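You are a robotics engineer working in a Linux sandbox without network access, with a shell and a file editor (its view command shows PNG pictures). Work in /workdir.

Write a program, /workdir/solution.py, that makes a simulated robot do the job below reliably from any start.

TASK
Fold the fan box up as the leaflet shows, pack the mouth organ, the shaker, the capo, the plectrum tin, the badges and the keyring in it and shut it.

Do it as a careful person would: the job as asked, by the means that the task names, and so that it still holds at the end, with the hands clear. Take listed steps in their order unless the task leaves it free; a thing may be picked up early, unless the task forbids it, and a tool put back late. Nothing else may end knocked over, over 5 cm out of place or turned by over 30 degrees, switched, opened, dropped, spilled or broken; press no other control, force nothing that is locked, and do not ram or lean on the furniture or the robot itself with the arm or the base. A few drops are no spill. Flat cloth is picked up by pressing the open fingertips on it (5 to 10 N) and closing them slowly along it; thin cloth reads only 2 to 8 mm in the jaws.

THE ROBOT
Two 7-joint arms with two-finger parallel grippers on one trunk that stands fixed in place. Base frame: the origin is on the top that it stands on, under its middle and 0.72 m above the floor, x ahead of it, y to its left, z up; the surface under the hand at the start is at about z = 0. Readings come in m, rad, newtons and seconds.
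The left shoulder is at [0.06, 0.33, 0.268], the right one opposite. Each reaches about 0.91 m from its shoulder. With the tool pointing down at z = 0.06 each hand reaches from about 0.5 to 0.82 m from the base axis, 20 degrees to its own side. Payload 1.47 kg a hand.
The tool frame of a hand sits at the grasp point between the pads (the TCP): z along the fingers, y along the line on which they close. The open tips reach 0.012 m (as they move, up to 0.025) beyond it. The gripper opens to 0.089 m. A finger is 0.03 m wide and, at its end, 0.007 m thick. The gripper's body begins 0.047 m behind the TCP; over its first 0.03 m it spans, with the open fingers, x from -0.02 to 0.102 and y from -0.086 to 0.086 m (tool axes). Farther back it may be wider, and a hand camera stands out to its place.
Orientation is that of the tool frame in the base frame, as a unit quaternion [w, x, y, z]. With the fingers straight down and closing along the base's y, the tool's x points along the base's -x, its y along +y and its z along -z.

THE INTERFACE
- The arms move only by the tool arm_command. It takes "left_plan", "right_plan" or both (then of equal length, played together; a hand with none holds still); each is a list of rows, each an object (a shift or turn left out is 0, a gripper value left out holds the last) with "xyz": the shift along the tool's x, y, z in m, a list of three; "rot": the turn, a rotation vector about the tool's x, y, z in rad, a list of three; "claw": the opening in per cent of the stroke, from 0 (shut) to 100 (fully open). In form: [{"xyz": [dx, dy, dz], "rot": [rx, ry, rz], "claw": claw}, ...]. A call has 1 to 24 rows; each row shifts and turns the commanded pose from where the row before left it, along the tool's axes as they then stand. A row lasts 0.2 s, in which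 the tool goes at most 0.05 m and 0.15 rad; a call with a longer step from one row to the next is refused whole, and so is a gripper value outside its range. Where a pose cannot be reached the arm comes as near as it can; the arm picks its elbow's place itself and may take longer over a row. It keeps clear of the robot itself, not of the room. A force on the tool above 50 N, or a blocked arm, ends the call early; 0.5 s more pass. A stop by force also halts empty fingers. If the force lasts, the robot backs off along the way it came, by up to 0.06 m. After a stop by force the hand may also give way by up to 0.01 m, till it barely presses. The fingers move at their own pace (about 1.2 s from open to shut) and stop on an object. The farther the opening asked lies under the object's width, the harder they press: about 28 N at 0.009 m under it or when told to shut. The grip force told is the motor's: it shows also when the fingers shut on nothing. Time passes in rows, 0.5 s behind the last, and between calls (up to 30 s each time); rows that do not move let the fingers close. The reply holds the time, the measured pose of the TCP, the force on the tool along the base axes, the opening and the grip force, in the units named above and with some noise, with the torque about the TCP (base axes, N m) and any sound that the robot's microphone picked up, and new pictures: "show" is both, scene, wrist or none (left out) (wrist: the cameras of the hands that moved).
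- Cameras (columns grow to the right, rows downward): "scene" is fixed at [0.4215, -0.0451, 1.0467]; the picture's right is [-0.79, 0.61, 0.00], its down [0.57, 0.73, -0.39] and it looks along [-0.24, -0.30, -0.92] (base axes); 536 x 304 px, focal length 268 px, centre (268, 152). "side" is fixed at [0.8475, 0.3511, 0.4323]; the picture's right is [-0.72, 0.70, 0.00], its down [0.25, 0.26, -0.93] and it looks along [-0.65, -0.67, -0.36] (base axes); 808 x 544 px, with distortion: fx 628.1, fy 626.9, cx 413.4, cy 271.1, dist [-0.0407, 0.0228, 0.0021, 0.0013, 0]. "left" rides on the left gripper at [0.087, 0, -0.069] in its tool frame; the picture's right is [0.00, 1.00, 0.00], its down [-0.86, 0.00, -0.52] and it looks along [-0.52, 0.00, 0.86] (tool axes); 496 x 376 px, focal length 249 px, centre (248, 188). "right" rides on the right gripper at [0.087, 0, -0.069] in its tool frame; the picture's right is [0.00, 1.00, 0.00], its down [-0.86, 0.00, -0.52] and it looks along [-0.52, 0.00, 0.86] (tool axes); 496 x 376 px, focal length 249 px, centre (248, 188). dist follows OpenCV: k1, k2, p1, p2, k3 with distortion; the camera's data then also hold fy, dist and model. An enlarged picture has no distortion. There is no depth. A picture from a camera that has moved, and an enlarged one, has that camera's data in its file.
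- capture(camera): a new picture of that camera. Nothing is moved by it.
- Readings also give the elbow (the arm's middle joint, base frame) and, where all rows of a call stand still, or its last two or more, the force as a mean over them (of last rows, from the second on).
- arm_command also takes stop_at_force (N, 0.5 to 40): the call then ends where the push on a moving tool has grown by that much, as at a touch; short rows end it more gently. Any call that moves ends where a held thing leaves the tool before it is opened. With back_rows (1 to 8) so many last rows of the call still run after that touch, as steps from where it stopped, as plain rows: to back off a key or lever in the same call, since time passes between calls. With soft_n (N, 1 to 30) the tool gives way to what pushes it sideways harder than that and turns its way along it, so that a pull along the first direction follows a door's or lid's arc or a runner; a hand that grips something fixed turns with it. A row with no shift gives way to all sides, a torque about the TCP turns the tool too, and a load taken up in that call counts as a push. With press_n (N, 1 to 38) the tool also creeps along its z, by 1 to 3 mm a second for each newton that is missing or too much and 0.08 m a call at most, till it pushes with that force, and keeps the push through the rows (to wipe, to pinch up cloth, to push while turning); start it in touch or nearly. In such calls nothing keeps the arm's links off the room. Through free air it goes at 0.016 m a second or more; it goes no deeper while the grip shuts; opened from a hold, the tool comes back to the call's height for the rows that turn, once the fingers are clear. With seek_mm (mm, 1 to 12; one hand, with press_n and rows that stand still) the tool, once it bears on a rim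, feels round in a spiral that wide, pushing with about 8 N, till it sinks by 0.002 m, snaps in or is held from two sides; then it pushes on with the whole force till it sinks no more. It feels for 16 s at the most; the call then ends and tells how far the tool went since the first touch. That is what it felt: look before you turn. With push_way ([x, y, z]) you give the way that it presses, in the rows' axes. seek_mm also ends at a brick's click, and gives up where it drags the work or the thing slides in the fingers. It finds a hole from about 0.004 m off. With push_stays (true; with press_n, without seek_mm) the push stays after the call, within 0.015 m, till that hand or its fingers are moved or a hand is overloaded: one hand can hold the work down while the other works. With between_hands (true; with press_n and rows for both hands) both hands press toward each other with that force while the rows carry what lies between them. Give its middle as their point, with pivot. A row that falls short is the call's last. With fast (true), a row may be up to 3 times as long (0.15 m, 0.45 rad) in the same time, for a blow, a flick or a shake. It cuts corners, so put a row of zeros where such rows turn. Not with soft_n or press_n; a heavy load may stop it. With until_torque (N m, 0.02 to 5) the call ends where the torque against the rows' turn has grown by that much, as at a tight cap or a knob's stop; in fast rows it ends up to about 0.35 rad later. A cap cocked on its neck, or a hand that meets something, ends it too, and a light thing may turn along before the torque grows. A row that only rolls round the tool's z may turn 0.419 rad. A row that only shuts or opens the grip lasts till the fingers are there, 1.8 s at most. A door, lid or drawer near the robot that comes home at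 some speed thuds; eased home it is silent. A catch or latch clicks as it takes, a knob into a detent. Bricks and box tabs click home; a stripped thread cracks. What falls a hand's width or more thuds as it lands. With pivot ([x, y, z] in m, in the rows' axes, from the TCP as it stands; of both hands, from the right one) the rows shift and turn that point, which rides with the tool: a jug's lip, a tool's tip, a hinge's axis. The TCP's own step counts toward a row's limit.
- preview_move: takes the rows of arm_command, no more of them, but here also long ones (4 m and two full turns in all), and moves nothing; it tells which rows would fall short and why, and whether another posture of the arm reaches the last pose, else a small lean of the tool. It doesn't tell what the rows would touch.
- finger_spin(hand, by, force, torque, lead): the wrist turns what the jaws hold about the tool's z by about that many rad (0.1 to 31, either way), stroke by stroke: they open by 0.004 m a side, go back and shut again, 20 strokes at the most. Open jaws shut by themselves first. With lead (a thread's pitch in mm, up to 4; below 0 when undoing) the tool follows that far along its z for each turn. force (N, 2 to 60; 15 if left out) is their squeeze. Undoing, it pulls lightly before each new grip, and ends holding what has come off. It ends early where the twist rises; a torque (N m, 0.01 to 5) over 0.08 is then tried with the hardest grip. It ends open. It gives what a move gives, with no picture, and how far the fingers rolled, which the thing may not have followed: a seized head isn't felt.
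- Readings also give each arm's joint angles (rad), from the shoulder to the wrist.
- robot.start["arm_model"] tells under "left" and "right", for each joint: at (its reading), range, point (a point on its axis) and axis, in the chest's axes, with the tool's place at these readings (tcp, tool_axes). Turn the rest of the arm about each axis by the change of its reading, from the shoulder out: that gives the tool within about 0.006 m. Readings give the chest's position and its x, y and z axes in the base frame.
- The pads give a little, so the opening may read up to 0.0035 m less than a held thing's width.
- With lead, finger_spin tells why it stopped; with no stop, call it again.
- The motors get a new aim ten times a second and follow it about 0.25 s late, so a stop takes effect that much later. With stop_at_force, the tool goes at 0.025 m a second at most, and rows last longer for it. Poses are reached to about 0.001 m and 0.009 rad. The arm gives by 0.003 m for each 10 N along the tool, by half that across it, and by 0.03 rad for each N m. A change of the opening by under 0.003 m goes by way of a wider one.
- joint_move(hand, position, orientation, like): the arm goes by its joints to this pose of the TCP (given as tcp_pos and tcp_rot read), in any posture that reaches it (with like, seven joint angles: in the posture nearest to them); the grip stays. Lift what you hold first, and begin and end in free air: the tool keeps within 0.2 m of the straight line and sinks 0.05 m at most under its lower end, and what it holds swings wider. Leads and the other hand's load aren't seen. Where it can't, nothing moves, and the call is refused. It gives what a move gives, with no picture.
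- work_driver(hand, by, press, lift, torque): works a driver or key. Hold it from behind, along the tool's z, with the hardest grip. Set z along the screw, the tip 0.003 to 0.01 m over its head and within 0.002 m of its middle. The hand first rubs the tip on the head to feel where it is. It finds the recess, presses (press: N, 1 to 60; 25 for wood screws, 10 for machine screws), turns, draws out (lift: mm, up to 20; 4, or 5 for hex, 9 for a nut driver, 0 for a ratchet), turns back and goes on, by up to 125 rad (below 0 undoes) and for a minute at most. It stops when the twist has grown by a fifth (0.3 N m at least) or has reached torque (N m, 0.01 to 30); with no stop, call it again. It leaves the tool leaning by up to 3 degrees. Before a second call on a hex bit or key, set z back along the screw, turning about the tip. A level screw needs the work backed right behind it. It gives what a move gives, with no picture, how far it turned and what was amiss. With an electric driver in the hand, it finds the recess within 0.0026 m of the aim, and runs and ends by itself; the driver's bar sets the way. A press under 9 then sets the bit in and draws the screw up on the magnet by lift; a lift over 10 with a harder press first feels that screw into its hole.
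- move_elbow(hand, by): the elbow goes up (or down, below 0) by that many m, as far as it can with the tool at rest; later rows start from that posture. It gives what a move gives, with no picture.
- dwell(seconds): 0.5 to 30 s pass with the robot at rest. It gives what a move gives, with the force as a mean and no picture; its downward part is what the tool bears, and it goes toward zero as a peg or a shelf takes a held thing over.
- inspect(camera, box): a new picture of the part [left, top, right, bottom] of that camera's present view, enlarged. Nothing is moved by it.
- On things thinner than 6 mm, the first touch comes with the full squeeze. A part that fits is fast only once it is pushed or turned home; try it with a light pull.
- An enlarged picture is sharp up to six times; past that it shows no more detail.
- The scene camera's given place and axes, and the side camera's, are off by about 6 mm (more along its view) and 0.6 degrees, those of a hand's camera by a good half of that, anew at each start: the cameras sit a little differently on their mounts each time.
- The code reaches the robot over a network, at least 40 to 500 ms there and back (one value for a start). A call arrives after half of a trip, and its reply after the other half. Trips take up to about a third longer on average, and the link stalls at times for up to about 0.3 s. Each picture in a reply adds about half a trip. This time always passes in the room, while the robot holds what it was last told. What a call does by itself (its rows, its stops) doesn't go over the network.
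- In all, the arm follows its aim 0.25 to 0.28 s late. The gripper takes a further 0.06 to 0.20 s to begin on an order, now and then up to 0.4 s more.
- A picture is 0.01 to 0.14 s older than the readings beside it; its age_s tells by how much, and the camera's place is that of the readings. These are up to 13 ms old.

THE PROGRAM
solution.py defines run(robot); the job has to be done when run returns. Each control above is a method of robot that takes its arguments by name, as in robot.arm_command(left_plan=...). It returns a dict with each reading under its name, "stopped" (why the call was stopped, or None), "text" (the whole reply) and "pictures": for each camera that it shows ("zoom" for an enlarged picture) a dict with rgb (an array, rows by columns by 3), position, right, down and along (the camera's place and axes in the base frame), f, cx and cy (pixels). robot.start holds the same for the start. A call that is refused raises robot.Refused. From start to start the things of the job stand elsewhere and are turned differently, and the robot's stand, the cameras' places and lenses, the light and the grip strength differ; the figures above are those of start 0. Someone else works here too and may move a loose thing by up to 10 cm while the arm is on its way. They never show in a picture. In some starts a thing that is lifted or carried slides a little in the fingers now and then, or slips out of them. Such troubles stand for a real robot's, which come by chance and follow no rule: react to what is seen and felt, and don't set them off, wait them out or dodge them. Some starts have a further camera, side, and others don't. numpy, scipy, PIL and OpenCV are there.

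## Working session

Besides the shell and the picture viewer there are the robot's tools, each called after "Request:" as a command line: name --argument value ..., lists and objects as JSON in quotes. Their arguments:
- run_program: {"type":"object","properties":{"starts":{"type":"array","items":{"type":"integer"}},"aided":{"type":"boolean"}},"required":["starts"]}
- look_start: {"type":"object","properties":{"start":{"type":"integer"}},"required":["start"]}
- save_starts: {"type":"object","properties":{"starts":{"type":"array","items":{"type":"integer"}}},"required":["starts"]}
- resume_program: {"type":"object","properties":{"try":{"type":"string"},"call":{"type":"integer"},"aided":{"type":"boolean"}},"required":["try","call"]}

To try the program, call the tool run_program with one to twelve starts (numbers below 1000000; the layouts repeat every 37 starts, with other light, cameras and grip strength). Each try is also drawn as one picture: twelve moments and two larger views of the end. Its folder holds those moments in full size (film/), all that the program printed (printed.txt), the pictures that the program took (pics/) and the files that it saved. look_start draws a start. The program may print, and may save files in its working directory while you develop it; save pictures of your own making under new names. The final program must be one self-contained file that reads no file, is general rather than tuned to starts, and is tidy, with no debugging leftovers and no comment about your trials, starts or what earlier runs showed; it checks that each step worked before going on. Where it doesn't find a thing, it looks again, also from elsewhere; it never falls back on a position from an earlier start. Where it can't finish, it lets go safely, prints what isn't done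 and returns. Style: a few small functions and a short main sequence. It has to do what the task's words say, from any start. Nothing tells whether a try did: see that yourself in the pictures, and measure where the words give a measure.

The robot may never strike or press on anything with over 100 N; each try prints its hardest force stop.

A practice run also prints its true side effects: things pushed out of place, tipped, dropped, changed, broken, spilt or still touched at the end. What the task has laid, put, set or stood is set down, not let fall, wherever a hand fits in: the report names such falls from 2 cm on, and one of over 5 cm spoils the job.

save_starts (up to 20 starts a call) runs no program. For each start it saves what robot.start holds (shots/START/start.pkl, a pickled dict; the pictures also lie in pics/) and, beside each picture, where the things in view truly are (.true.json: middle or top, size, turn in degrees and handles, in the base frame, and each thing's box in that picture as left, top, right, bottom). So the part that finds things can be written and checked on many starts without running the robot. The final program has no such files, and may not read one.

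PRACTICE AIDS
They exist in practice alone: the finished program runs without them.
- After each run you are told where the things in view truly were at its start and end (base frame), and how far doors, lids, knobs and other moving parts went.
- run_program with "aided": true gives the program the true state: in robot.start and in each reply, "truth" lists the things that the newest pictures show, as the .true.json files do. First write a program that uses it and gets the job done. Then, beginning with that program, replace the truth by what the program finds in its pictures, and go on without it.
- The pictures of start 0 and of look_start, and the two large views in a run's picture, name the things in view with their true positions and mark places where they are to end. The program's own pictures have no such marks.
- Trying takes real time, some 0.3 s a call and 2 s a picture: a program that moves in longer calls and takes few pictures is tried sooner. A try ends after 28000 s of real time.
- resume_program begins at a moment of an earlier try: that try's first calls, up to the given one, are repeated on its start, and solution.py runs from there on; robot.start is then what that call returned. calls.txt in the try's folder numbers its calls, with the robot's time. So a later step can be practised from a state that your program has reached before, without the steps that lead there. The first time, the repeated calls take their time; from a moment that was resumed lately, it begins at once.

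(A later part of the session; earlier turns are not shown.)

```bash
cd /workdir && cat dev/core.py dev/bench.py
```

```text
"""Folds the fan box as its leaflet shows, packs the six gifts in it and shuts it.

The hand cameras fit a jointed model of the box to its edges before and after every step. One hand holds
the card down while the other folds, and the box is slid to where both arms have room for the next step.
"""
import re
from collections import namedtuple
from contextlib import contextmanager, suppress
from copy import copy
from functools import partial
from itertools import product

import cv2
import numpy as np
from scipy.optimize import least_squares
from scipy.spatial.distance import cdist
from scipy.spatial.transform import Rotation

HANDS = ('left', 'right')
X, Y, Z = np.eye(3)
OPEN = 0.0888
Pose = namedtuple('Pose', 'p R o')


class Trouble(Exception):
    """A step that could not be done."""


# ---------------------------------------------------------------- geometry

def unit(v):
    return np.asarray(v, float) / np.linalg.norm(v)


def turn(axis, degrees):
    return Rotation.from_rotvec(unit(axis) * np.radians(degrees)).as_matrix()


def rotvec(R):
    return Rotation.from_matrix(R).as_rotvec()


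def sin(degrees):
    return np.sin(np.radians(degrees))


def cos(degrees):
    return np.cos(np.radians(degrees))


def down(camera_side, lean_to=X, lean=0):
    """Fingers down, the hand camera on the given side, the hand leaning toward lean_to."""
    R = np.column_stack([unit(camera_side), np.cross(-Z, unit(camera_side)), -Z])
    return turn(np.cross(Z, lean_to), lean) @ R


def tip(o):
    """How far the fingertips reach beyond the TCP at opening o."""
    return np.sqrt(0.055 ** 2 - (o / 2 - 0.009) ** 2) - 0.02974


def tips_at(point, R, o=0.0, pad=None):
    """The pose with the lowest fingertip corner at the point's height. The middle between the
    tips lies over the point or, with pad, the gripping edge of the finger on that side."""
    side = 0 if pad is None else np.sign(R[:, 1] @ pad)
    p = point - R @ [0, side * o / 2, tip(o)]
    p[2] = point[2] - (R[2, 2] * tip(o) - abs(R[2, 0]) * 0.014 - abs(R[2, 1]) * (o / 2 + 0.006))
    return Pose(p, R, o)


def lower_tip(pose):
    return pose.p + pose.R @ [0, -np.sign(pose.R[2, 1]) * pose.o / 2, tip(pose.o)]


def tilt(pose):
    return 1 + pose.R[2, 2]


def moved(pose, by):
    return pose._replace(p=pose.p + by)


def lifted(pose, z=0.15):
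    """The pose drawn back along the fingers to a height at which the hand travels."""
    return pose._replace(p=pose.p + pose.R[:, 2] * max(0, z - pose.p[2]) / pose.R[2, 2])


class Frame:
    """A place and a turn on the desk."""

    def __init__(self, x, y, yaw):
        self.c, self.yaw, self.R = np.array([x, y, 0.0]), yaw, turn(Z, yaw)

    def point(self, p):
        return np.asarray(p) @ self.R.T + self.c

    def local(self, p):
        return (np.asarray(p) - self.c) @ self.R

    def pose(self, pose):
        return Pose(self.point(pose.p), self.R @ pose.R, pose.o)

    def toward(self, goal, count):
        """Frames on the way from this one to the goal, both included."""
        turned = (goal.yaw - self.yaw + 180) % 360 - 180
        return [Frame(*(self.c + (goal.c - self.c) * t)[:2], self.yaw + turned * t) for t in np.linspace(0, 1, count)]


# ---------------------------------------------------------------- arm model

class ArmModel:
    """Kinematics of one arm and balls that enclose it, for many postures at once."""

    def __init__(self, start, hand):
        model, chest = start['arm_model'][hand], np.array(start['chest position'])
        self.q0, (self.low, self.high) = np.array(model['at']), np.array(model['range']).T
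        self.points, self.axes = np.array(model['point']) + chest, np.array([unit(a) for a in model['axis']])
        self.tcp, self.R0 = np.array(model['tcp']) + chest, np.array(model['tool_axes']).T
        self.cross = np.array([np.cross(a, np.eye(3)).T for a in self.axes])
        self.foot = self.points[0] * [1, 1, 0]

    def forward(self, q):
        R, t = np.tile(np.eye(3), (len(q), 1, 1)), np.zeros((len(q), 3))
        points, axes = [], []
        for point, axis, K, a in zip(self.points, self.axes, self.cross, (q - self.q0).T[:, :, None, None]):
            points.append(R @ point + t)
            axes.append(R @ axis)
            R = R @ (np.eye(3) + np.sin(a) * K + (1 - np.cos(a)) * (K @ K))
            t = points[-1] - R @ point
        return R @ self.tcp + t, R @ self.R0, np.stack(points, 1), np.stack(axes, 1)

    def natural(self, p, R):
        """Elbow-up postures near the given poses, from which to solve."""
        wrist = p - 0.2 * R[:, :, 2] - self.foot
        q = np.tile([0, 0.2, 0, 2.0, 0, 0.9, 0], (len(p), 1))
        q[:, 0] = np.sign(self.axes[0, 2]) * np.arctan2(wrist[:, 1], wrist[:, 0])
        _, now, _, axes = self.forward(q)
        d = now.transpose(0, 2, 1) @ R
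        q[:, 6] = np.arctan2(d[:, 1, 0] - d[:, 0, 1], d[:, 0, 0] + d[:, 1, 1]) * np.sign(axes[0, 6] @ now[0, :, 2])
        return np.clip(q, self.low, self.high)

    def solve(self, p, R, q, rounds):
        """Postures for the poses, and how much room each has to its limits (below 0: not reached)."""
        for _ in range(rounds):
            x, now, points, axes = self.forward(q)
            d = R @ now.transpose(0, 2, 1)
            w = (d - d.transpose(0, 2, 1))[:, [2, 0, 1], [1, 2, 0]]
            twice_sin = np.linalg.norm(w, axis=1) + 1e-12
            error = np.hstack([p - x, 0.3 * w * (np.arctan2(twice_sin, np.trace(d, 0, 1, 2) - 1) / twice_sin)[:, None]])
            size = np.linalg.norm(error, axis=1, keepdims=True)
            J = np.concatenate([np.cross(axes, x[:, None] - points), 0.3 * axes], 2)
            JJ = J.transpose(0, 2, 1) @ J
            step = J @ np.linalg.solve(JJ + 1e-4 * np.eye(6), (error * np.minimum(1, 0.15 / (size + 1e-9)))[..., None])
            q = np.clip(q + step[..., 0], self.low, self.high)
        to_limit = np.minimum(q - self.low, self.high - q).min(1)
        room = np.minimum(0.2 * (to_limit - 0.04), np.sqrt(np.linalg.eigvalsh(JJ)[:, 0].clip(0)) - 0.025)
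        return q, np.where(size[:, 0] < 0.001, room, -0.02 - size[:, 0])

    def balls(self, q, o):
        """Centres and radii; those of the hand come first."""
        x, R, points, _ = self.forward(q)
        local = np.tile(HAND[:, :3], (len(q), 1, 1))
        local[:, :4, 1] += np.outer(o, [0.5, -0.5, 0.37, -0.37])
        shoulder, elbow, wrist = points[:, 1], points[:, 3], points[:, 5]
        arm = [wrist + (elbow - wrist) * t for t in (0, 0.25, 0.5, 0.75, 1)]
        arm += [elbow + (shoulder - elbow) * t for t in (0.33, 0.67)]
        centres = np.concatenate([x[:, None] + local @ R.transpose(0, 2, 1), np.stack(arm, 1)], 1)
        return centres, np.r_[HAND[:, 3], 0.07, 0.065, 0.06, 0.07, 0.085, 0.08, 0.08]

    def column(self, shoulder):
        return np.array([[*self.foot[:2], z, r] for z, r in ((0.02, 0.065), (0.08, 0.06), (0.14, 0.06), (0.2, 0.07), (0.27, shoulder))])


HAND = np.array([[0, 0.005, 0, 0.018], [0, -0.005, 0, 0.018], [0, 0.03, -0.05, 0.025], [0, -0.03, -0.05, 0.025],
                 [0, 0.022, -0.08, 0.035], [0, -0.022, -0.08, 0.035], [0.087, 0, -0.069, 0.026], [-0.045, 0, -0.1, 0.026],
                 [0, 0, -0.125, 0.048], [0, 0, -0.17, 0.047], [0, 0, -0.215, 0.048], [0, 0, -0.26, 0.052]])
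MAST = np.array([[0, 0, 0.03, 0.06], [0, 0, 0.08, 0.055], [0.05, 0, 0.11, 0.035]]
                + [[0.03 - 0.2 * (z - 0.12), 0, z, 0.028] for z in np.arange(0.15, 0.8, 0.04)])


def gap(centres, radii, others, other_radii):
    """The least distance between the others and each set of balls (the last axis but one of centres)."""
    d = (cdist(centres.reshape(-1, 3), others.reshape(-1, 3)) - other_radii).min(1)
    return (d.reshape(centres.shape[:-1]) - radii).min(-1)


Plan = namedtuple('Plan', 'hand index q room')
DETOURS = np.array(sorted(([a, b, 0, c, 0, 0, 0] for a in (0, -0.3, 0.3, -0.7, 0.7) for b in (0, -0.3, -0.7) for c in (0, -0.4, 0.4)),
                          key=np.linalg.norm))


class Planner:
    """Chooses among ways of doing a move the one that leaves the arms most room."""

    def __init__(self, start):
        self.arms = {hand: ArmModel(start, hand) for hand in HANDS}
        self.things = np.zeros((0, 4))

    @staticmethod
    def worth(room):
        """The first millimetres of room count most; beyond a finger's width, more counts little."""
        return 3 * np.minimum(room, 0.012) + np.minimum(room, 0.035) + 0.02 * room

    def clearance(self, hand, q, o):
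        """How far the arm in these postures stays from the robot's fixed parts, from things and from what may
        stand on the desk behind the robot; also its balls."""
        arm, n = self.arms[hand], len(HAND) + 1
        fixed, own = np.vstack([MAST, self.arms[other_hand(hand)].column(0.133), self.things]), arm.column(0.095)
        centres, radii = arm.balls(q, o)
        behind = (np.linalg.norm((centres[..., ::2] - (-0.12, 0.27)).clip(0), axis=2) - radii).min(1)
        gaps = gap(centres, radii, fixed[:, :3], fixed[:, 3]), gap(centres[:, :n], radii[:n], own[:, :3], own[:, 3]), behind
        return np.min(gaps, 0), centres, radii

    def rate(self, hand, paths):
        """For equally long lists of poses: first postures, room, and the balls along each."""
        arm, count = self.arms[hand], len(paths[0])
        p, R, o = (np.array(v) for v in zip(*(pose for path in paths for pose in path)))
        first, _ = arm.solve(p[::count], R[::count], arm.natural(p[::count], R[::count]), 12)
        q, room = arm.solve(p, R, np.repeat(first, count, 0), 10)
        clear, centres, radii = self.clearance(hand, q, o)
        return first, np.minimum(room, clear).reshape(-1, count).min(1), centres.reshape(len(paths), count, -1, 3), radii

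    def alone(self, paths, costs=0.0, hands=HANDS):
        best = []
        for hand in hands:
            q, room, _, _ = self.rate(hand, paths)
            score = self.worth(room) - costs
            best.append((score.max(), Plan(hand, score.argmax(), q[score.argmax()], room[score.argmax()])))
        return max(best, key=lambda b: b[0])[1]

    def together(self, work, hold, costs=0.0, shared=1):
        """The best working path for one hand with a holding path for the other; costs[work, hold].
        The holding hand is in the last shared poses of its path during the work. Stretched arms give way
        under load, so a long reach counts as little room."""
        best, costs = [], costs + np.zeros((len(work), len(hold)))
        for hand in HANDS:
            (qw, room_w, balls_w, radii), (qh, room_h, balls_h, _) = self.rate(hand, work), self.rate(other_hand(hand), hold)
            reach_w, reach_h = (np.linalg.norm(balls[:, -1, 0, :2] - self.arms[h].foot[:2], axis=1)
                                for balls, h in ((balls_w, hand), (balls_h, other_hand(hand))))
            room = np.minimum.outer(np.minimum(room_w, 0.32 - reach_w / 2), np.minimum(room_h, 0.32 - reach_h / 2))
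            for i in np.flatnonzero(room.max(1) > 0):
                j = (room[i] > 0) & (costs[i] < 1)
                between = gap(balls_h[j, -shared:], radii, balls_w[i], np.tile(radii, balls_w.shape[1]))
                room[i, j] = np.minimum(room[i, j], between.min(1))
            room[costs >= 1] = -1
            score = self.worth(room) - costs
            i, j = np.unravel_index(score.argmax(), score.shape)
            best.append((score[i, j], Plan(hand, i, qw[i], room[i, j]), Plan(other_hand(hand), j, qh[j], room[i, j])))
        return max(best, key=lambda b: b[0])[1:]


def other_hand(hand):
    return HANDS[hand == 'left']


# ---------------------------------------------------------------- moving

class Arms:
    """Moves the hands through poses in the base frame and keeps the newest readings."""

    def __init__(self, robot):
        self.robot, self.reading, self.planner = robot, robot.start, Planner(robot.start)
        self.aim = {hand: self.pose(hand) for hand in HANDS}
        self.height, self.parked, self.heard = 0.15, set(), []

    def call(self, control, **arguments):
        try:
            reply = getattr(self.robot, control)(**arguments)
        except self.robot.Refused as refusal:
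            raise Trouble('%s was refused (%s)' % (control, refusal))
        if 'left_tcp_pos' in reply:
            self.reading = reply
        self.heard += re.findall(r'\w+', ' '.join(re.findall(r'heard: (.*)', reply['text'])))
        return reply

    def pose(self, hand):
        w, x, y, z = self.reading[hand + '_tcp_rot']
        return Pose(np.array(self.reading[hand + '_tcp_pos']), Rotation.from_quat([x, y, z, w]).as_matrix(),
                    self.reading[hand + '_opening'])

    def force(self, hand):
        return np.array(self.reading.get(hand + '_mean force', self.reading[hand + '_wrist_force']))

    def joints(self, hand):
        return np.array(self.reading[hand + '_joint angles'])

    def balls(self, hand):
        centres, radii = self.planner.arms[hand].balls(self.joints(hand)[None], [self.pose(hand).o])
        return np.c_[centres[0], radii]

    def to_shoulder(self, hand):
        return unit((self.planner.arms[hand].foot - self.aim[hand].p) * [1, 1, 0])

    def rows(self, hand, poses, step, rest):
        rows, ends, now = [], [], self.aim[hand]
        for pose in poses:
            w = rotvec(now.R.T @ pose.R)
            n = max(1, int(np.ceil(max(np.linalg.norm(pose.p - now.p) / step, np.linalg.norm(w) / 0.13) - 1e-6)))
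            part, shift = Rotation.from_rotvec(w / n).as_matrix(), (pose.p - now.p) / n
            for _ in range(n):
                rows.append({'xyz': (now.R.T @ shift).tolist(), 'rot': (w / n).tolist()})
                if pose.o is not None and pose.o != now.o:
                    rows[-1]['claw'] = float(np.clip(100 * pose.o / OPEN, 0, 100))
                now = Pose(now.p + shift, now.R @ part, now.o if pose.o is None else pose.o)
                ends.append(now)
        return rows + [{'xyz': [0, 0, 0]}] * rest, ends + [now] * rest

    def move(self, hand, poses, step=0.03, rest=0, carrying=False, **options):
        """Goes through the poses; returns why it stopped early, if it did."""
        self.parked.discard(hand)
        other, (rows, ends) = other_hand(hand), self.rows(hand, [poses] if isinstance(poses, Pose) else poses, step, rest)
        while rows:
            holding = self.force(other)[2]
            reply = self.call('arm_command', **{hand + '_plan': rows[:24]}, **options)
            self.aim[hand], why = ends[:24][-1], reply['stopped']
            if not why and 'short by' not in reply['text']:
                rows, ends = rows[24:], ends[24:]
                continue
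            self.aim[hand] = self.pose(hand)._replace(o=None)
            if carrying or 'left the tool' not in (why or ''):
                return why or 'fell short'
            if holding > 8 and reply[other + '_wrist_force'][2] < holding / 3 + 2:
                self.hold_again(other)
            row = re.search(r'row (\d+)', why)
< truncated lines 325-407 >
...gaps.min(1) > needed).all(0)):
            return [vias[k], q] if k else [q]
        return []

    def swing(self, hand, pose, q):
        """By the joints, through free air, to the pose in the posture q."""
        route = self.route(hand, q)
        if not route:
            raise Trouble('the %s arm finds no way' % hand)
        self.parked.discard(hand)
        for like in route:
            p, R = pose[:2] if like is q else (v[0] for v in self.planner.arms[hand].forward(like[None])[:2])
            x, y, z, w = Rotation.from_matrix(R).as_quat().tolist()
            why = self.call('joint_move', hand=hand, position=p.tolist(), orientation=[w, x, y, z], like=like.tolist())['stopped']
            self.aim[hand] = self.pose(hand)._replace(o=None) if why else Pose(p, R, self.aim[hand].o)
            if why:
                raise Trouble('the %s hand was stopped (%s)' % (hand, why))

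    def park(self, hand):
        if hand not in self.parked:
            side = 1 if hand == 'left' else -1
            arm, p = self.planner.arms[hand], np.array([[0.33, side * 0.48, 0.36]])
            R = down(turn(Z, side * 27) @ X)[None]
            like, _ = arm.solve(p, R, arm.natural(p, R), 14)
            self.rise(hand)
            like[0, 6] = self.joints(hand)[6].clip(-2.8, 2.8)
            self.swing(hand, Pose(p[0], arm.forward(like)[1][0], None), like[0])
            self.parked.add(hand)

    def travel(self, hand, pose, q, other_holds=False):
        """Brings the hand to a pose in free air, in a posture like q and with the pose's opening."""
        (q,), _ = self.planner.arms[hand].solve(pose.p[None], pose.R[None], q[None], 4)
        other = self.balls(other_hand(hand))
        self.rise(hand)
        taken = gap(*self.planner.arms[hand].balls(q[None], [OPEN]), other[:, :3], other[:, 3]) < 0.015
        if not other_holds and (taken or not self.route(hand, q)):
            self.park(other_hand(hand))
        self.swing(hand, pose, q)
        if pose.o is not None and pose.o != self.aim[hand].o:
            self.grip(hand, pose.o)

    def over(self, plan, pose, other_holds=False):
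        self.travel(plan.hand, lifted(pose, self.height), plan.q, other_holds)


# ---------------------------------------------------------------- looking and making room

LENS = np.array([0.087, 0, -0.069])
ROOM, LEAST_ROOM = 0.015, 0.003
Step = namedtuple('Step', 'name panel plan act done choices', defaults=((),))


class Job:
    """Ways for the working hand, each a list of strokes, poses for the holding hand, and what speaks against each pair."""

    def __init__(self, ways, holds=(), costs=0.0):
        self.ways, self.holds, self.costs = ways, holds, costs + np.zeros((len(ways), max(len(holds), 1)))


def view_poses(target, eye, o=None):
    """Poses of a hand whose camera looks from eye, clear of the fingers, at the target."""
    ray = unit(target - eye)
    aim = Rotation.from_rotvec(np.cross(ray, Z)).as_matrix()
    turns = [aim @ down(side, -side, 22) for side in (turn(Z, heading) @ X for heading in range(0, 360, 30))]
    return [Pose(eye - R @ LENS, R, o) for R in turns]


def near_spots(x):
    return [(x, y) for y in (0.33, 0.05, -0.33, -0.05)]


def far_spots(top):
    """Where the desk runs on: to the robot's sides, or else ahead of it."""
    return [(0.28, y) for y in (0.58, -0.58) if Desk.depth(top, (0.28, y, 0)) > -0.03] or [(0.65, 0.15), (0.65, -0.15)]


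def alone(poses):
    return [[pose._replace(o=OPEN)] for pose in poses]


class Bench:
    """The robot at the desk, with what it knows of the desk, the box and the gifts."""

    def __init__(self, robot):
        self.arms, self.box, self.desk, self.places = Arms(robot), Box(0, 0, 0), None, {}
        self.planner, self.pressed, self.laid, self.let_go, self.tried = self.arms.planner, set(), set(), {}, []
        self.lenses = {hand: Lens(np.zeros(6), np.zeros(2)) for hand in HANDS}

    def picture(self, hand):
        robot = [MAST] + [part for h in HANDS for part in (self.arms.balls(h), self.planner.arms[h].column(0.07))]
        return View(self.arms.call('capture', camera=hand)['pictures'][hand], self.lenses[hand], np.vstack(robot))

    def view_from_above(self, target, height, hands=HANDS):
        poses = [pose for d in (0, 0.06, -0.1) for pose in view_poses(target, target + [d, 0, height], OPEN)]
        plan = self.planner.alone(alone(poses), np.repeat([0, 0.005, 0.02], 12), hands)
        self.arms.travel(plan.hand, poses[plan.index], plan.q)
        return self.picture(plan.hand)

    def overview(self, spots):
        views = []
        for hand, side in zip(HANDS, (1, -1)):
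            views += [self.view_from_above(np.array([x, y, 0]), 0.5, [hand]) for x, y in spots if y * side > 0]
            self.arms.park(hand)
        return views

    def views_of_box(self, avoid=()):
        """One picture from either hand, with the box lengthwise in it, and turned away from the views to avoid."""
        middle = self.box.points().mean(0) * [1, 1, 0]
        above = np.array([max(middle[0], 0.2), middle[1], self.arms.height + 0.18])
        sides = [[pose for d in (0, 0.08) for pose in view_poses(middle, above + [d, y, 0])] for y in (0.14, -0.14)]
        costs = [np.array([0.01 * abs(pose.R[:, 1] @ self.box.R[:, 0]) + 0.02 * tilt(pose) for pose in poses]) for poses in sides]
        for view, poses, cost in zip(avoid, sides, costs):
            cost += [0.01 * pose.R[:, 1] @ view.picture['right'] for pose in poses]
        plans = self.planner.together(*map(alone, sides), np.add.outer(*costs))
        for hand in HANDS:
            self.arms.rise(hand)
        for plan, poses in zip(plans, sides):
            self.arms.travel(plan.hand, poses[plan.index], plan.q)
        return [self.picture(plan.hand) for plan in plans]

    def survey(self):
        """Finds the flat box, learns from it how the cameras sit and tint, and maps the desk."""
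        for hand in HANDS:
            self.arms.shift(hand, (0.38 - self.arms.aim[hand].p[2]) * Z, step=0.04)
        for hand in HANDS:
            self.arms.park(hand)
        views = []
        for x in (0.28, 0.4, 0.2):
            views += self.overview(near_spots(x))
            self.box = find_box(views, self.box)
            if agreement(views, self.box, 6) > 0.6:
                break
        else:
            raise Trouble('the flat box is not to be seen')
        self.arms.height = 0.2
        near = self.views_of_box()
        views += near + self.views_of_box(near)
        self.box = fit(views, self.box, mounts=[lens.mount for lens in self.lenses.values()], reaches=(12, 8, 4, 2, 2))
        for lens in self.lenses.values():
            lens.cast[:] = colour_cast([view for view in views if view.lens is lens], self.box)
        self.desk = Desk(views + self.overview(far_spots(desk_top(wood_light(views)[1]))), self.box)
        self.know(self.box)

    def know(self, box):
        self.box, self.arms.height = box, max(0.15, box.points()[:, 2].max() + 0.07)
        self.planner.things = np.vstack([self.desk.sheet_balls, self.desk.board_balls])

    def look(self, choices=()):
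        """Finds the box again: first where it ought to be, then anywhere in view, then all over the desk."""
        self.places.clear()
        views = self.views_of_box()
        box = find_folds(views, self.box, choices)
        for wide in (False, True):
            if agreement(views, box) < 0.6:
                views = views + self.overview(near_spots(0.3)) if wide else views
                box = max(box, find_folds(views, find_box(views, self.box), choices), key=partial(support, views))
        if agreement(views, box) < 0.45:
            raise Trouble('the box is not to be seen')
        self.know(box)

    def check(self, hand, reach):
        """Makes sure that the box is still where it was."""
        if agreement([self.picture(hand)], self.box, reach) < 0.35:
            raise Trouble('the box has been moved')

    def approach(self, plan, pose, other_holds=False):
        """Brings the hand down to the pose, with a look at the box before and after."""
        self.arms.over(plan, pose, other_holds)
        self.check(plan.hand, 5)
        self.arms.lower(plan.hand, pose)
        self.check(plan.hand, 10)

    def plan(self, job, frame):
        """The working and the holding hand's plans for a job, were the box at this frame."""
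        paths = [[frame.pose(pose) for pose in outline(way)] for way in job.ways]
        costs = np.array([0.03 * tilt(path[1]) + self.at_brink(path[2]) for path in paths])
        if not job.holds:
            return self.planner.alone(paths, costs + job.costs[:, 0]), None
        holds = [frame.pose(pose) for pose in job.holds]
        loose = self.desk.depth(self.desk.top, [pose.p for pose in holds]) < 0.025
        awry = np.array([0.03 * tilt(pose) + 0.025 * abs(pose.R[2, 1]) for pose in holds])
        return self.planner.together(paths, [[lifted(pose), pose] for pose in holds], job.costs + np.add.outer(costs, loose + awry))

    def doubt(self, grip):
        """What speaks against a grip that has been tried before."""
        return 0.01 * sum(np.linalg.norm(grip.p - before.p) < 0.007 and grip.R[:, 0] @ before.R[:, 0] > 0.99 for before in self.tried)

    def at_brink(self, pose):
        """Whether a fingertip that is set on the desk might catch on its edge."""
        return bool(lower_tip(pose)[2] < 0.012 and -0.02 < self.desk.depth(self.desk.top, lower_tip(pose)) < 0.025)

    def leeway(self, frame):
        """How far the box at this frame is from tipping off the desk, from other things and from the unseen desk
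        behind the robot, and how far its upright card is from the robot's feet; flat card passes under them."""
        points = frame.point(self.box.local(self.box.placed(EDGES, EDGE_PANEL)))
        corners = self.desk.depth(self.desk.top, frame.point(PANELS['floor'].corners))
        middles = self.desk.depth(self.desk.top, [frame.c, points.mean(0)])
        feet = cdist(points[points[:, 2] > 0.006, :2], [(0, 0)] + [arm.foot[:2] for arm in self.planner.arms.values()])
        return np.array([min(corners.min() + 0.04, middles.min() - 0.045), -self.desk.depth(self.desk.taken, points).max() - 0.012,
                         points[:, 0].min() + (0.03 if self.desk.across[0] else 0.18), (feet - (0.045, 0.065, 0.065)).min(initial=1)])

    def way_to(self, goal):
        """A free way for the box to the goal, if there is one: straight, or else by lying lengthwise before the robot."""
        least, middle = np.minimum(self.leeway(self.box) - 0.003, 0), Frame(0.24, 0, 180 * round(self.box.yaw / 180))
        for way in [self.box.toward(goal, 33)] + [self.box.toward(middle, 21) + middle.toward(goal, 21)[1:]] * bool(walls(self.box)):
            if all((self.leeway(frame) >= least).all() for frame in way[1:-1]):
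                return way[::4]

    def station(self, steps, patience, spacing, enough=0.02):
        """The room at the place that leaves the arms most for all these steps, and the box's way there."""
        frames = [Frame(x, y, self.box.yaw + turned) for x in np.arange(0.18, 0.47, 0.02) for y in np.arange(-0.28, 0.29, 0.04)
                  for turned in (range(-150, 151, 10) if walls(self.box) else [0])]
        focus = np.mean([PANELS[step.panel].hinge for step in steps], 0) * 0.7
        frames.sort(key=lambda f: np.linalg.norm((f.point(focus) - 0.35 * X) * (1, 0.5, 0)) + 0.3 * apart(f, self.box))
        tried = []
        for frame in frames:
            if any(apart(frame, way[-1]) < min(spacing - room, 0.045) for room, way in tried) or self.leeway(frame).min() < 0:
                continue
            room, way = 1.0, self.way_to(frame)
            if way:
                for plan in [step.plan for step in steps] + [lambda bench, _: plan_slide(bench, way)]:
                    room = min(room, plan(self, frame)[0].room) if room > 0 else room
                tried.append((room, way))
                if room > enough or len(tried) > patience:
                    break
        return max(tried, key=lambda t: t[0], default=(0, None))

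    def make_room(self, steps, room):
        """Slides the box to where there is more room for the first step, if it can be also for the next ones; tells whether it did."""
        more = max(room + 0.004, LEAST_ROOM)
        searches = [(3, ROOM, 15, 0.045), (1, max(more, 0.008), 60, 0.045), (1, more, 200, 0.028), (1, more, 2000, 0.02, 0.004)]
        for count, needed, *search in searches[:2 + (room < 0.008) + (room < LEAST_ROOM)]:
            better, way = self.station(steps[:count], *search)
            if better > needed:
                slide(self, way)
                return True
        if room < LEAST_ROOM:
            raise Trouble('there is no place at which the arms have room for the %s' % steps[0].name)
        return False


def apart(frame, other):
    return np.linalg.norm(frame.c - other.c) + 0.003 * abs(frame.yaw - other.yaw)


def outline(way, height=0.15):
    """The few poses by which a way, a list of strokes that is begun from this height, is judged."""
    return [lifted(way[0][0], height)] + [pose for stroke in way for pose in stroke[::max(1, (len(stroke) - 1) // 4)]]


def walls(box):
    """The walls that stand upright enough to be taken hold of."""
    return [name for name in ('right side', 'left side', 'front wall') if box[name] > (82 if name == 'front wall' else 70)]


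def wall_grips(names):
    return [Pose(PANELS[name].hinge - 0.003 * (name == 'front wall') * out + 0.052 * Z, turn(out, slant) @ down(camera * np.cross(Z, out)), 0.05)
            for name in names for out in [PANELS[name].out] for camera in (1, -1) for slant in (0, -20, 20)]


def slide_grips(box):
    """The box is moved by a wall or, while it has none, by fingertips pressed on the blank near its middle."""
    return wall_grips(walls(box)) or holds([(x, y) for x in (0, -0.06, 0.06) for y in (0.06, 0.0)], box.local(box.c + X), np.ones((1, 3)))


def plan_slide(bench, way):
    grips, height = slide_grips(bench.box), bench.arms.height
    paths = [[frame.pose(grip) for frame in way] for grip in grips]
    costs = [0.03 * tilt(grip) + 0.1 * np.linalg.norm(grip.p - 0.06 * Y) * (grip.o == 0) + bench.doubt(path[0]) for grip, path in zip(grips, paths)]
    plan = bench.planner.alone([outline([path, [lifted(path[-1], height)]], height) for path in paths], np.array(costs))
    return plan, paths[plan.index]


def slide(bench, way):
    arms, (plan, path) = bench.arms, plan_slide(bench, way)
    arms.park(other_hand(plan.hand))
    bench.tried.append(path[0])
    bench.approach(plan, lifted(path[0], 0.04))
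    if walls(bench.box):
        with arms.pinching(plan.hand, path[0].o):
            arms.go(plan.hand, [pose._replace(o=0) for pose in path[1:]])
    else:
        arms.press(plan.hand, path[0], -10 * Z)
        arms.shift(plan.hand, way[-1].c - way[0].c, step=0.008)
    bench.box = bench.box.at(way[-1])
```

```bash
cd /workdir && sed -n 320,420p dev/core.py; tail -n 45 runs/075_start59/log.txt | cut -c1-200
```

```text
            if carrying or 'left the tool' not in (why or ''):
                return why or 'fell short'
            if holding > 8 and reply[other + '_wrist_force'][2] < holding / 3 + 2:
                self.hold_again(other)
            row = re.search(r'row (\d+)', why)
            rows, ends = self.rows(hand, ends[int(row.group(1)) - 1 if row else len(ends[:24]) - 1:], step, 0)

    def hold_again(self, hand):
        """A stop makes both hands give way; this takes one back to where it pressed."""
        pressing, self.aim[hand] = self.aim[hand], self.pose(hand)._replace(o=self.aim[hand].o)
        self.go(hand, pressing, step=0.0025, rest=1)

    def go(self, hand, poses, **options):
        """A move that has to reach its end."""
        why = self.move(hand, poses, **options)
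        if why:
            raise Trouble('the %s hand was stopped (%s)' % (hand, why))

    def shift(self, hand, by, **options):
        self.go(hand, moved(self.aim[hand], by), **options)

    def lower(self, hand, pose):
        """Comes down to the pose, feeling for anything that may be in the way."""
        self.go(hand, lifted(pose, self.height - 0.04))
        self.go(hand, pose, stop_at_force=8)

    def settle(self, hand, pose):
        """Goes to a pose in free air and takes up the small error with which it is reached."""
        self.go(hand, pose, rest=3)
        self.aim[hand] = self.pose(hand)._replace(o=self.aim[hand].o)

    def follow(self, hand, poses, along):
        """Goes from pose to pose and makes up for how far the arm gives in the direction along."""
        lag = 0.0
        for pose in poses:
            self.go(hand, moved(pose, lag * along), step=0.01, rest=2)
            lag = np.clip(lag + along @ (pose.p - self.pose(hand).p), -0.012, 0.012)
            if np.linalg.norm(self.force(hand)) > 28:
                raise Trouble('the card jams under the %s hand' % hand)

    def press(self, hand, pose, push):
        """Sets the fingertips down at the pose and leaves them pushing with the force push."""
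        self.settle(hand, lifted(pose, pose.p[2] + 0.008))
        idle, give = self.force(hand), pose.R @ np.diag([0.0002, 0.0002, 0.0003]) @ pose.R.T
        self.go(hand, [pose, moved(pose, 0.7 * give @ push - self.to_shoulder(hand) * push[2] * 0.0001)], step=0.0025, rest=2)
        for _ in range(16):
            missing = push + self.force(hand) - idle
            if np.linalg.norm(missing) < 2.5 - 0.08 * push[2]:
                return
            self.shift(hand, np.clip(give @ missing, -0.0025, 0.0025), step=0.0025, rest=2)
        raise Trouble('the %s hand finds no hold on the card' % hand)

    def grip(self, hand, o):
        self.call('arm_command', **{hand + '_plan': [{'claw': float(np.clip(100 * o / OPEN, 0, 100))}]})
        self.aim[hand] = self.aim[hand]._replace(o=o)
        return self.reading[hand + '_opening']

    def shut(self, hand):
        if self.grip(hand, 0) > 0.002:
            raise Trouble('the %s hand has caught the card' % hand)

    @contextmanager
    def pinching(self, hand, release):
        """Holds the card between the fingers and lets go again, come what may."""
        try:
            if self.grip(hand, 0) < 0.0012:
                raise Trouble('the %s hand missed the card' % hand)
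            yield
        finally:
            self.grip(hand, release)

    def rise(self, hand):
        """Lets go and draws the hand back along its fingers, or else straight up, to the height of travel."""
        if self.reading[hand + '_finger_force'] > 5 and self.pose(hand).o > 0.002:
            self.grip(hand, self.pose(hand).o + 0.012)
        if self.aim[hand].p[2] < self.height - 0.012 and self.move(hand, lifted(self.aim[hand], self.height), step=0.04):
            self.move(hand, moved(self.aim[hand], max(0, self.height - self.aim[hand].p[2]) * Z))

    def route(self, hand, q):
        """Postures through which the arm gets to q, above the box and clear of the other arm; none if there is no way."""
        arm, now, other = self.planner.arms[hand], self.joints(hand), self.balls(other_hand(hand))
        vias = np.clip((now + q) / 2 + DETOURS, arm.low, arm.high)
        ways = np.vstack([np.linspace(now, vias, 12), np.linspace(vias, q, 12)]).reshape(-1, 7)
        clear, centres, radii = self.planner.clearance(hand, ways, np.full(len(ways), self.pose(hand).o))
        over_box = (centres[..., 2] - radii)[:, :len(HAND)].min(1) - self.height + 0.07
        gaps = np.array([gap(centres, radii, other[:, :3], other[:, 3]), clear + 0.01, over_box]).reshape(3, -1, len(vias))
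        needed = np.minimum(gaps[:, [0, -1], :1].min(1) - 0.003, 0.015)
        for k in np.flatnonzero((gaps.min(1) > needed).all(0)):
            return [vias[k], q] if k else [q]
        return []

    def swing(self, hand, pose, q):
        """By the joints, through free air, to the pose in the posture q."""
        route = self.route(hand, q)
        if not route:
            raise Trouble('the %s arm finds no way' % hand)
        self.parked.discard(hand)
        for like in route:
            p, R = pose[:2] if like is q else (v[0] for v in self.planner.arms[hand].forward(like[None])[:2])
            x, y, z, w = Rotation.from_matrix(R).as_quat().tolist()
            why = self.call('joint_move', hand=hand, position=p.tolist(), orientation=[w, x, y, z], like=like.tolist())['stopped']
t1940 n842     over 0.49
t1944 n843       stopped ['left_plan'] stopped in row 3 (left hand): the force on the tool changed by as much as was asked; the commanded pose now lies on the row's line, as far along as the tool got
t1944 n843     set down True 0.0002
t1944 n843 TROUBLE the slot for the badges is not free
t1955 n850   box (0.2594, 0.0827, 185.3) agree 0.94  fw=90 rim=85 iw=95 bw=21 lid=11 flap=45 rs=90 rfe=90 rbe=88 rw=107 ls=90 lfe=90 lbe=91 lw=100
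t1963 n853     item mouth organ 0.16 (0.3533, 0.7501, 0.0)  
t1963 n853     item shaker 0.48 (0.4928, 0.7006, 90.0)  
t1963 n853     item capo 0.28 (0.1403, 0.6271, 90.0)  
t1963 n853     item plectrum tin 0.23 (0.4958, 0.7081, 90.0)  
t1963 n853     item badges 0.74 (0.3008, 0.5881, 0.0)  
t1963 n853     item keyring 0.93 (0.2348, 0.4996, 93.0)  
t1963 n853   take badges left 13 room 0.014
t1978 n858     item badges 0.68 (0.3023, 0.5881, 0.0)  
t1995 n865     over 0.55
t2000 n866       stopped ['left_plan'] stopped in row 3 (left hand): the force on the tool changed by as much as was asked; the commanded pose now lies on the row's line, as far along as the tool got
t2000 n866     set down True 0.0023
t2003 n869   box (0.2597, 0.0826, 184.9) agree 0.90  fw=90 rim=85 iw=95 bw=21 lid=11 flap=45 rs=90 rfe=90 rbe=88 rw=107 ls=90 lfe=90 lbe=91 lw=100
t2003 n869     item shaker 0.66 (0.2585, 0.1196, 96.0)  
t2003 n869     item plectrum tin 0.87 (0.2030, 0.1210, 96.0)  
t2003 n869     item capo 0.69 (0.2688, 0.0403, 96.0)  
t2003 n869     item mouth organ 0.32 (0.3174, 0.0626, 96.0)  
t2003 n869     item badges 0.76 (0.2114, 0.0425, 0.0)  
t2003 n869 STAGE ['keyring'] real 2372
t2011 n872     item mouth organ 0.20 (0.3880, 0.7480, 0.0)  
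t2011 n872     item keyring 0.92 (0.2350, 0.4990, 93.0)  
t2011 n872   take keyring left 48 room 0.038
t2019 n876     item keyring 0.93 (0.2350, 0.4990, 93.0)  
t2036 n883     over 0.88
t2041 n884       stopped ['left_plan'] stopped in row 3 (left hand): the force on the tool changed by as much as was asked; the commanded pose now lies on the row's line, as far along as the tool got
t2041 n884     set down True 0.0003
t2045 n887   box (0.2591, 0.0827, 185.3) agree 0.88  fw=90 rim=85 iw=95 bw=21 lid=11 flap=45 rs=90 rfe=90 rbe=88 rw=107 ls=90 lfe=90 lbe=91 lw=100
t2045 n887     item shaker 0.88 (0.2562, 0.1197, 96.0)  
t2045 n887     item keyring 0.94 (0.3091, 0.1380, 96.0)  
t2045 n887     item plectrum tin 0.78 (0.2037, 0.1222, 96.0)  
t2045 n887     item capo 0.71 (0.2701, 0.0405, 96.0)  
t2045 n887     item mouth organ 0.83 (0.3185, 0.0616, 96.0)  
t2045 n887     item badges 0.89 (0.2127, 0.0422, 0.0)  
t2045 n887 STAGE ['mouth organ', 'shaker', 'capo', 'plectrum tin', 'badges', 'keyring'] real 2403
t2045 n887 STAGE ['lid'] real 2403
t2052 n890     check 5 0.93
t2061 n893     check 10 0.55
t2069 n897     check 5 0.81
t2079 n900     check 10 0.84
t2127 n922   box (0.2594, 0.0847, 185.3) agree 0.96  fw=90 rim=85 iw=95 bw=87 lid=92 flap=88 rs=90 rfe=90 rbe=88 rw=107 ls=90 lfe=90 lbe=89 lw=100
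t2127 n922 END real 2471
```

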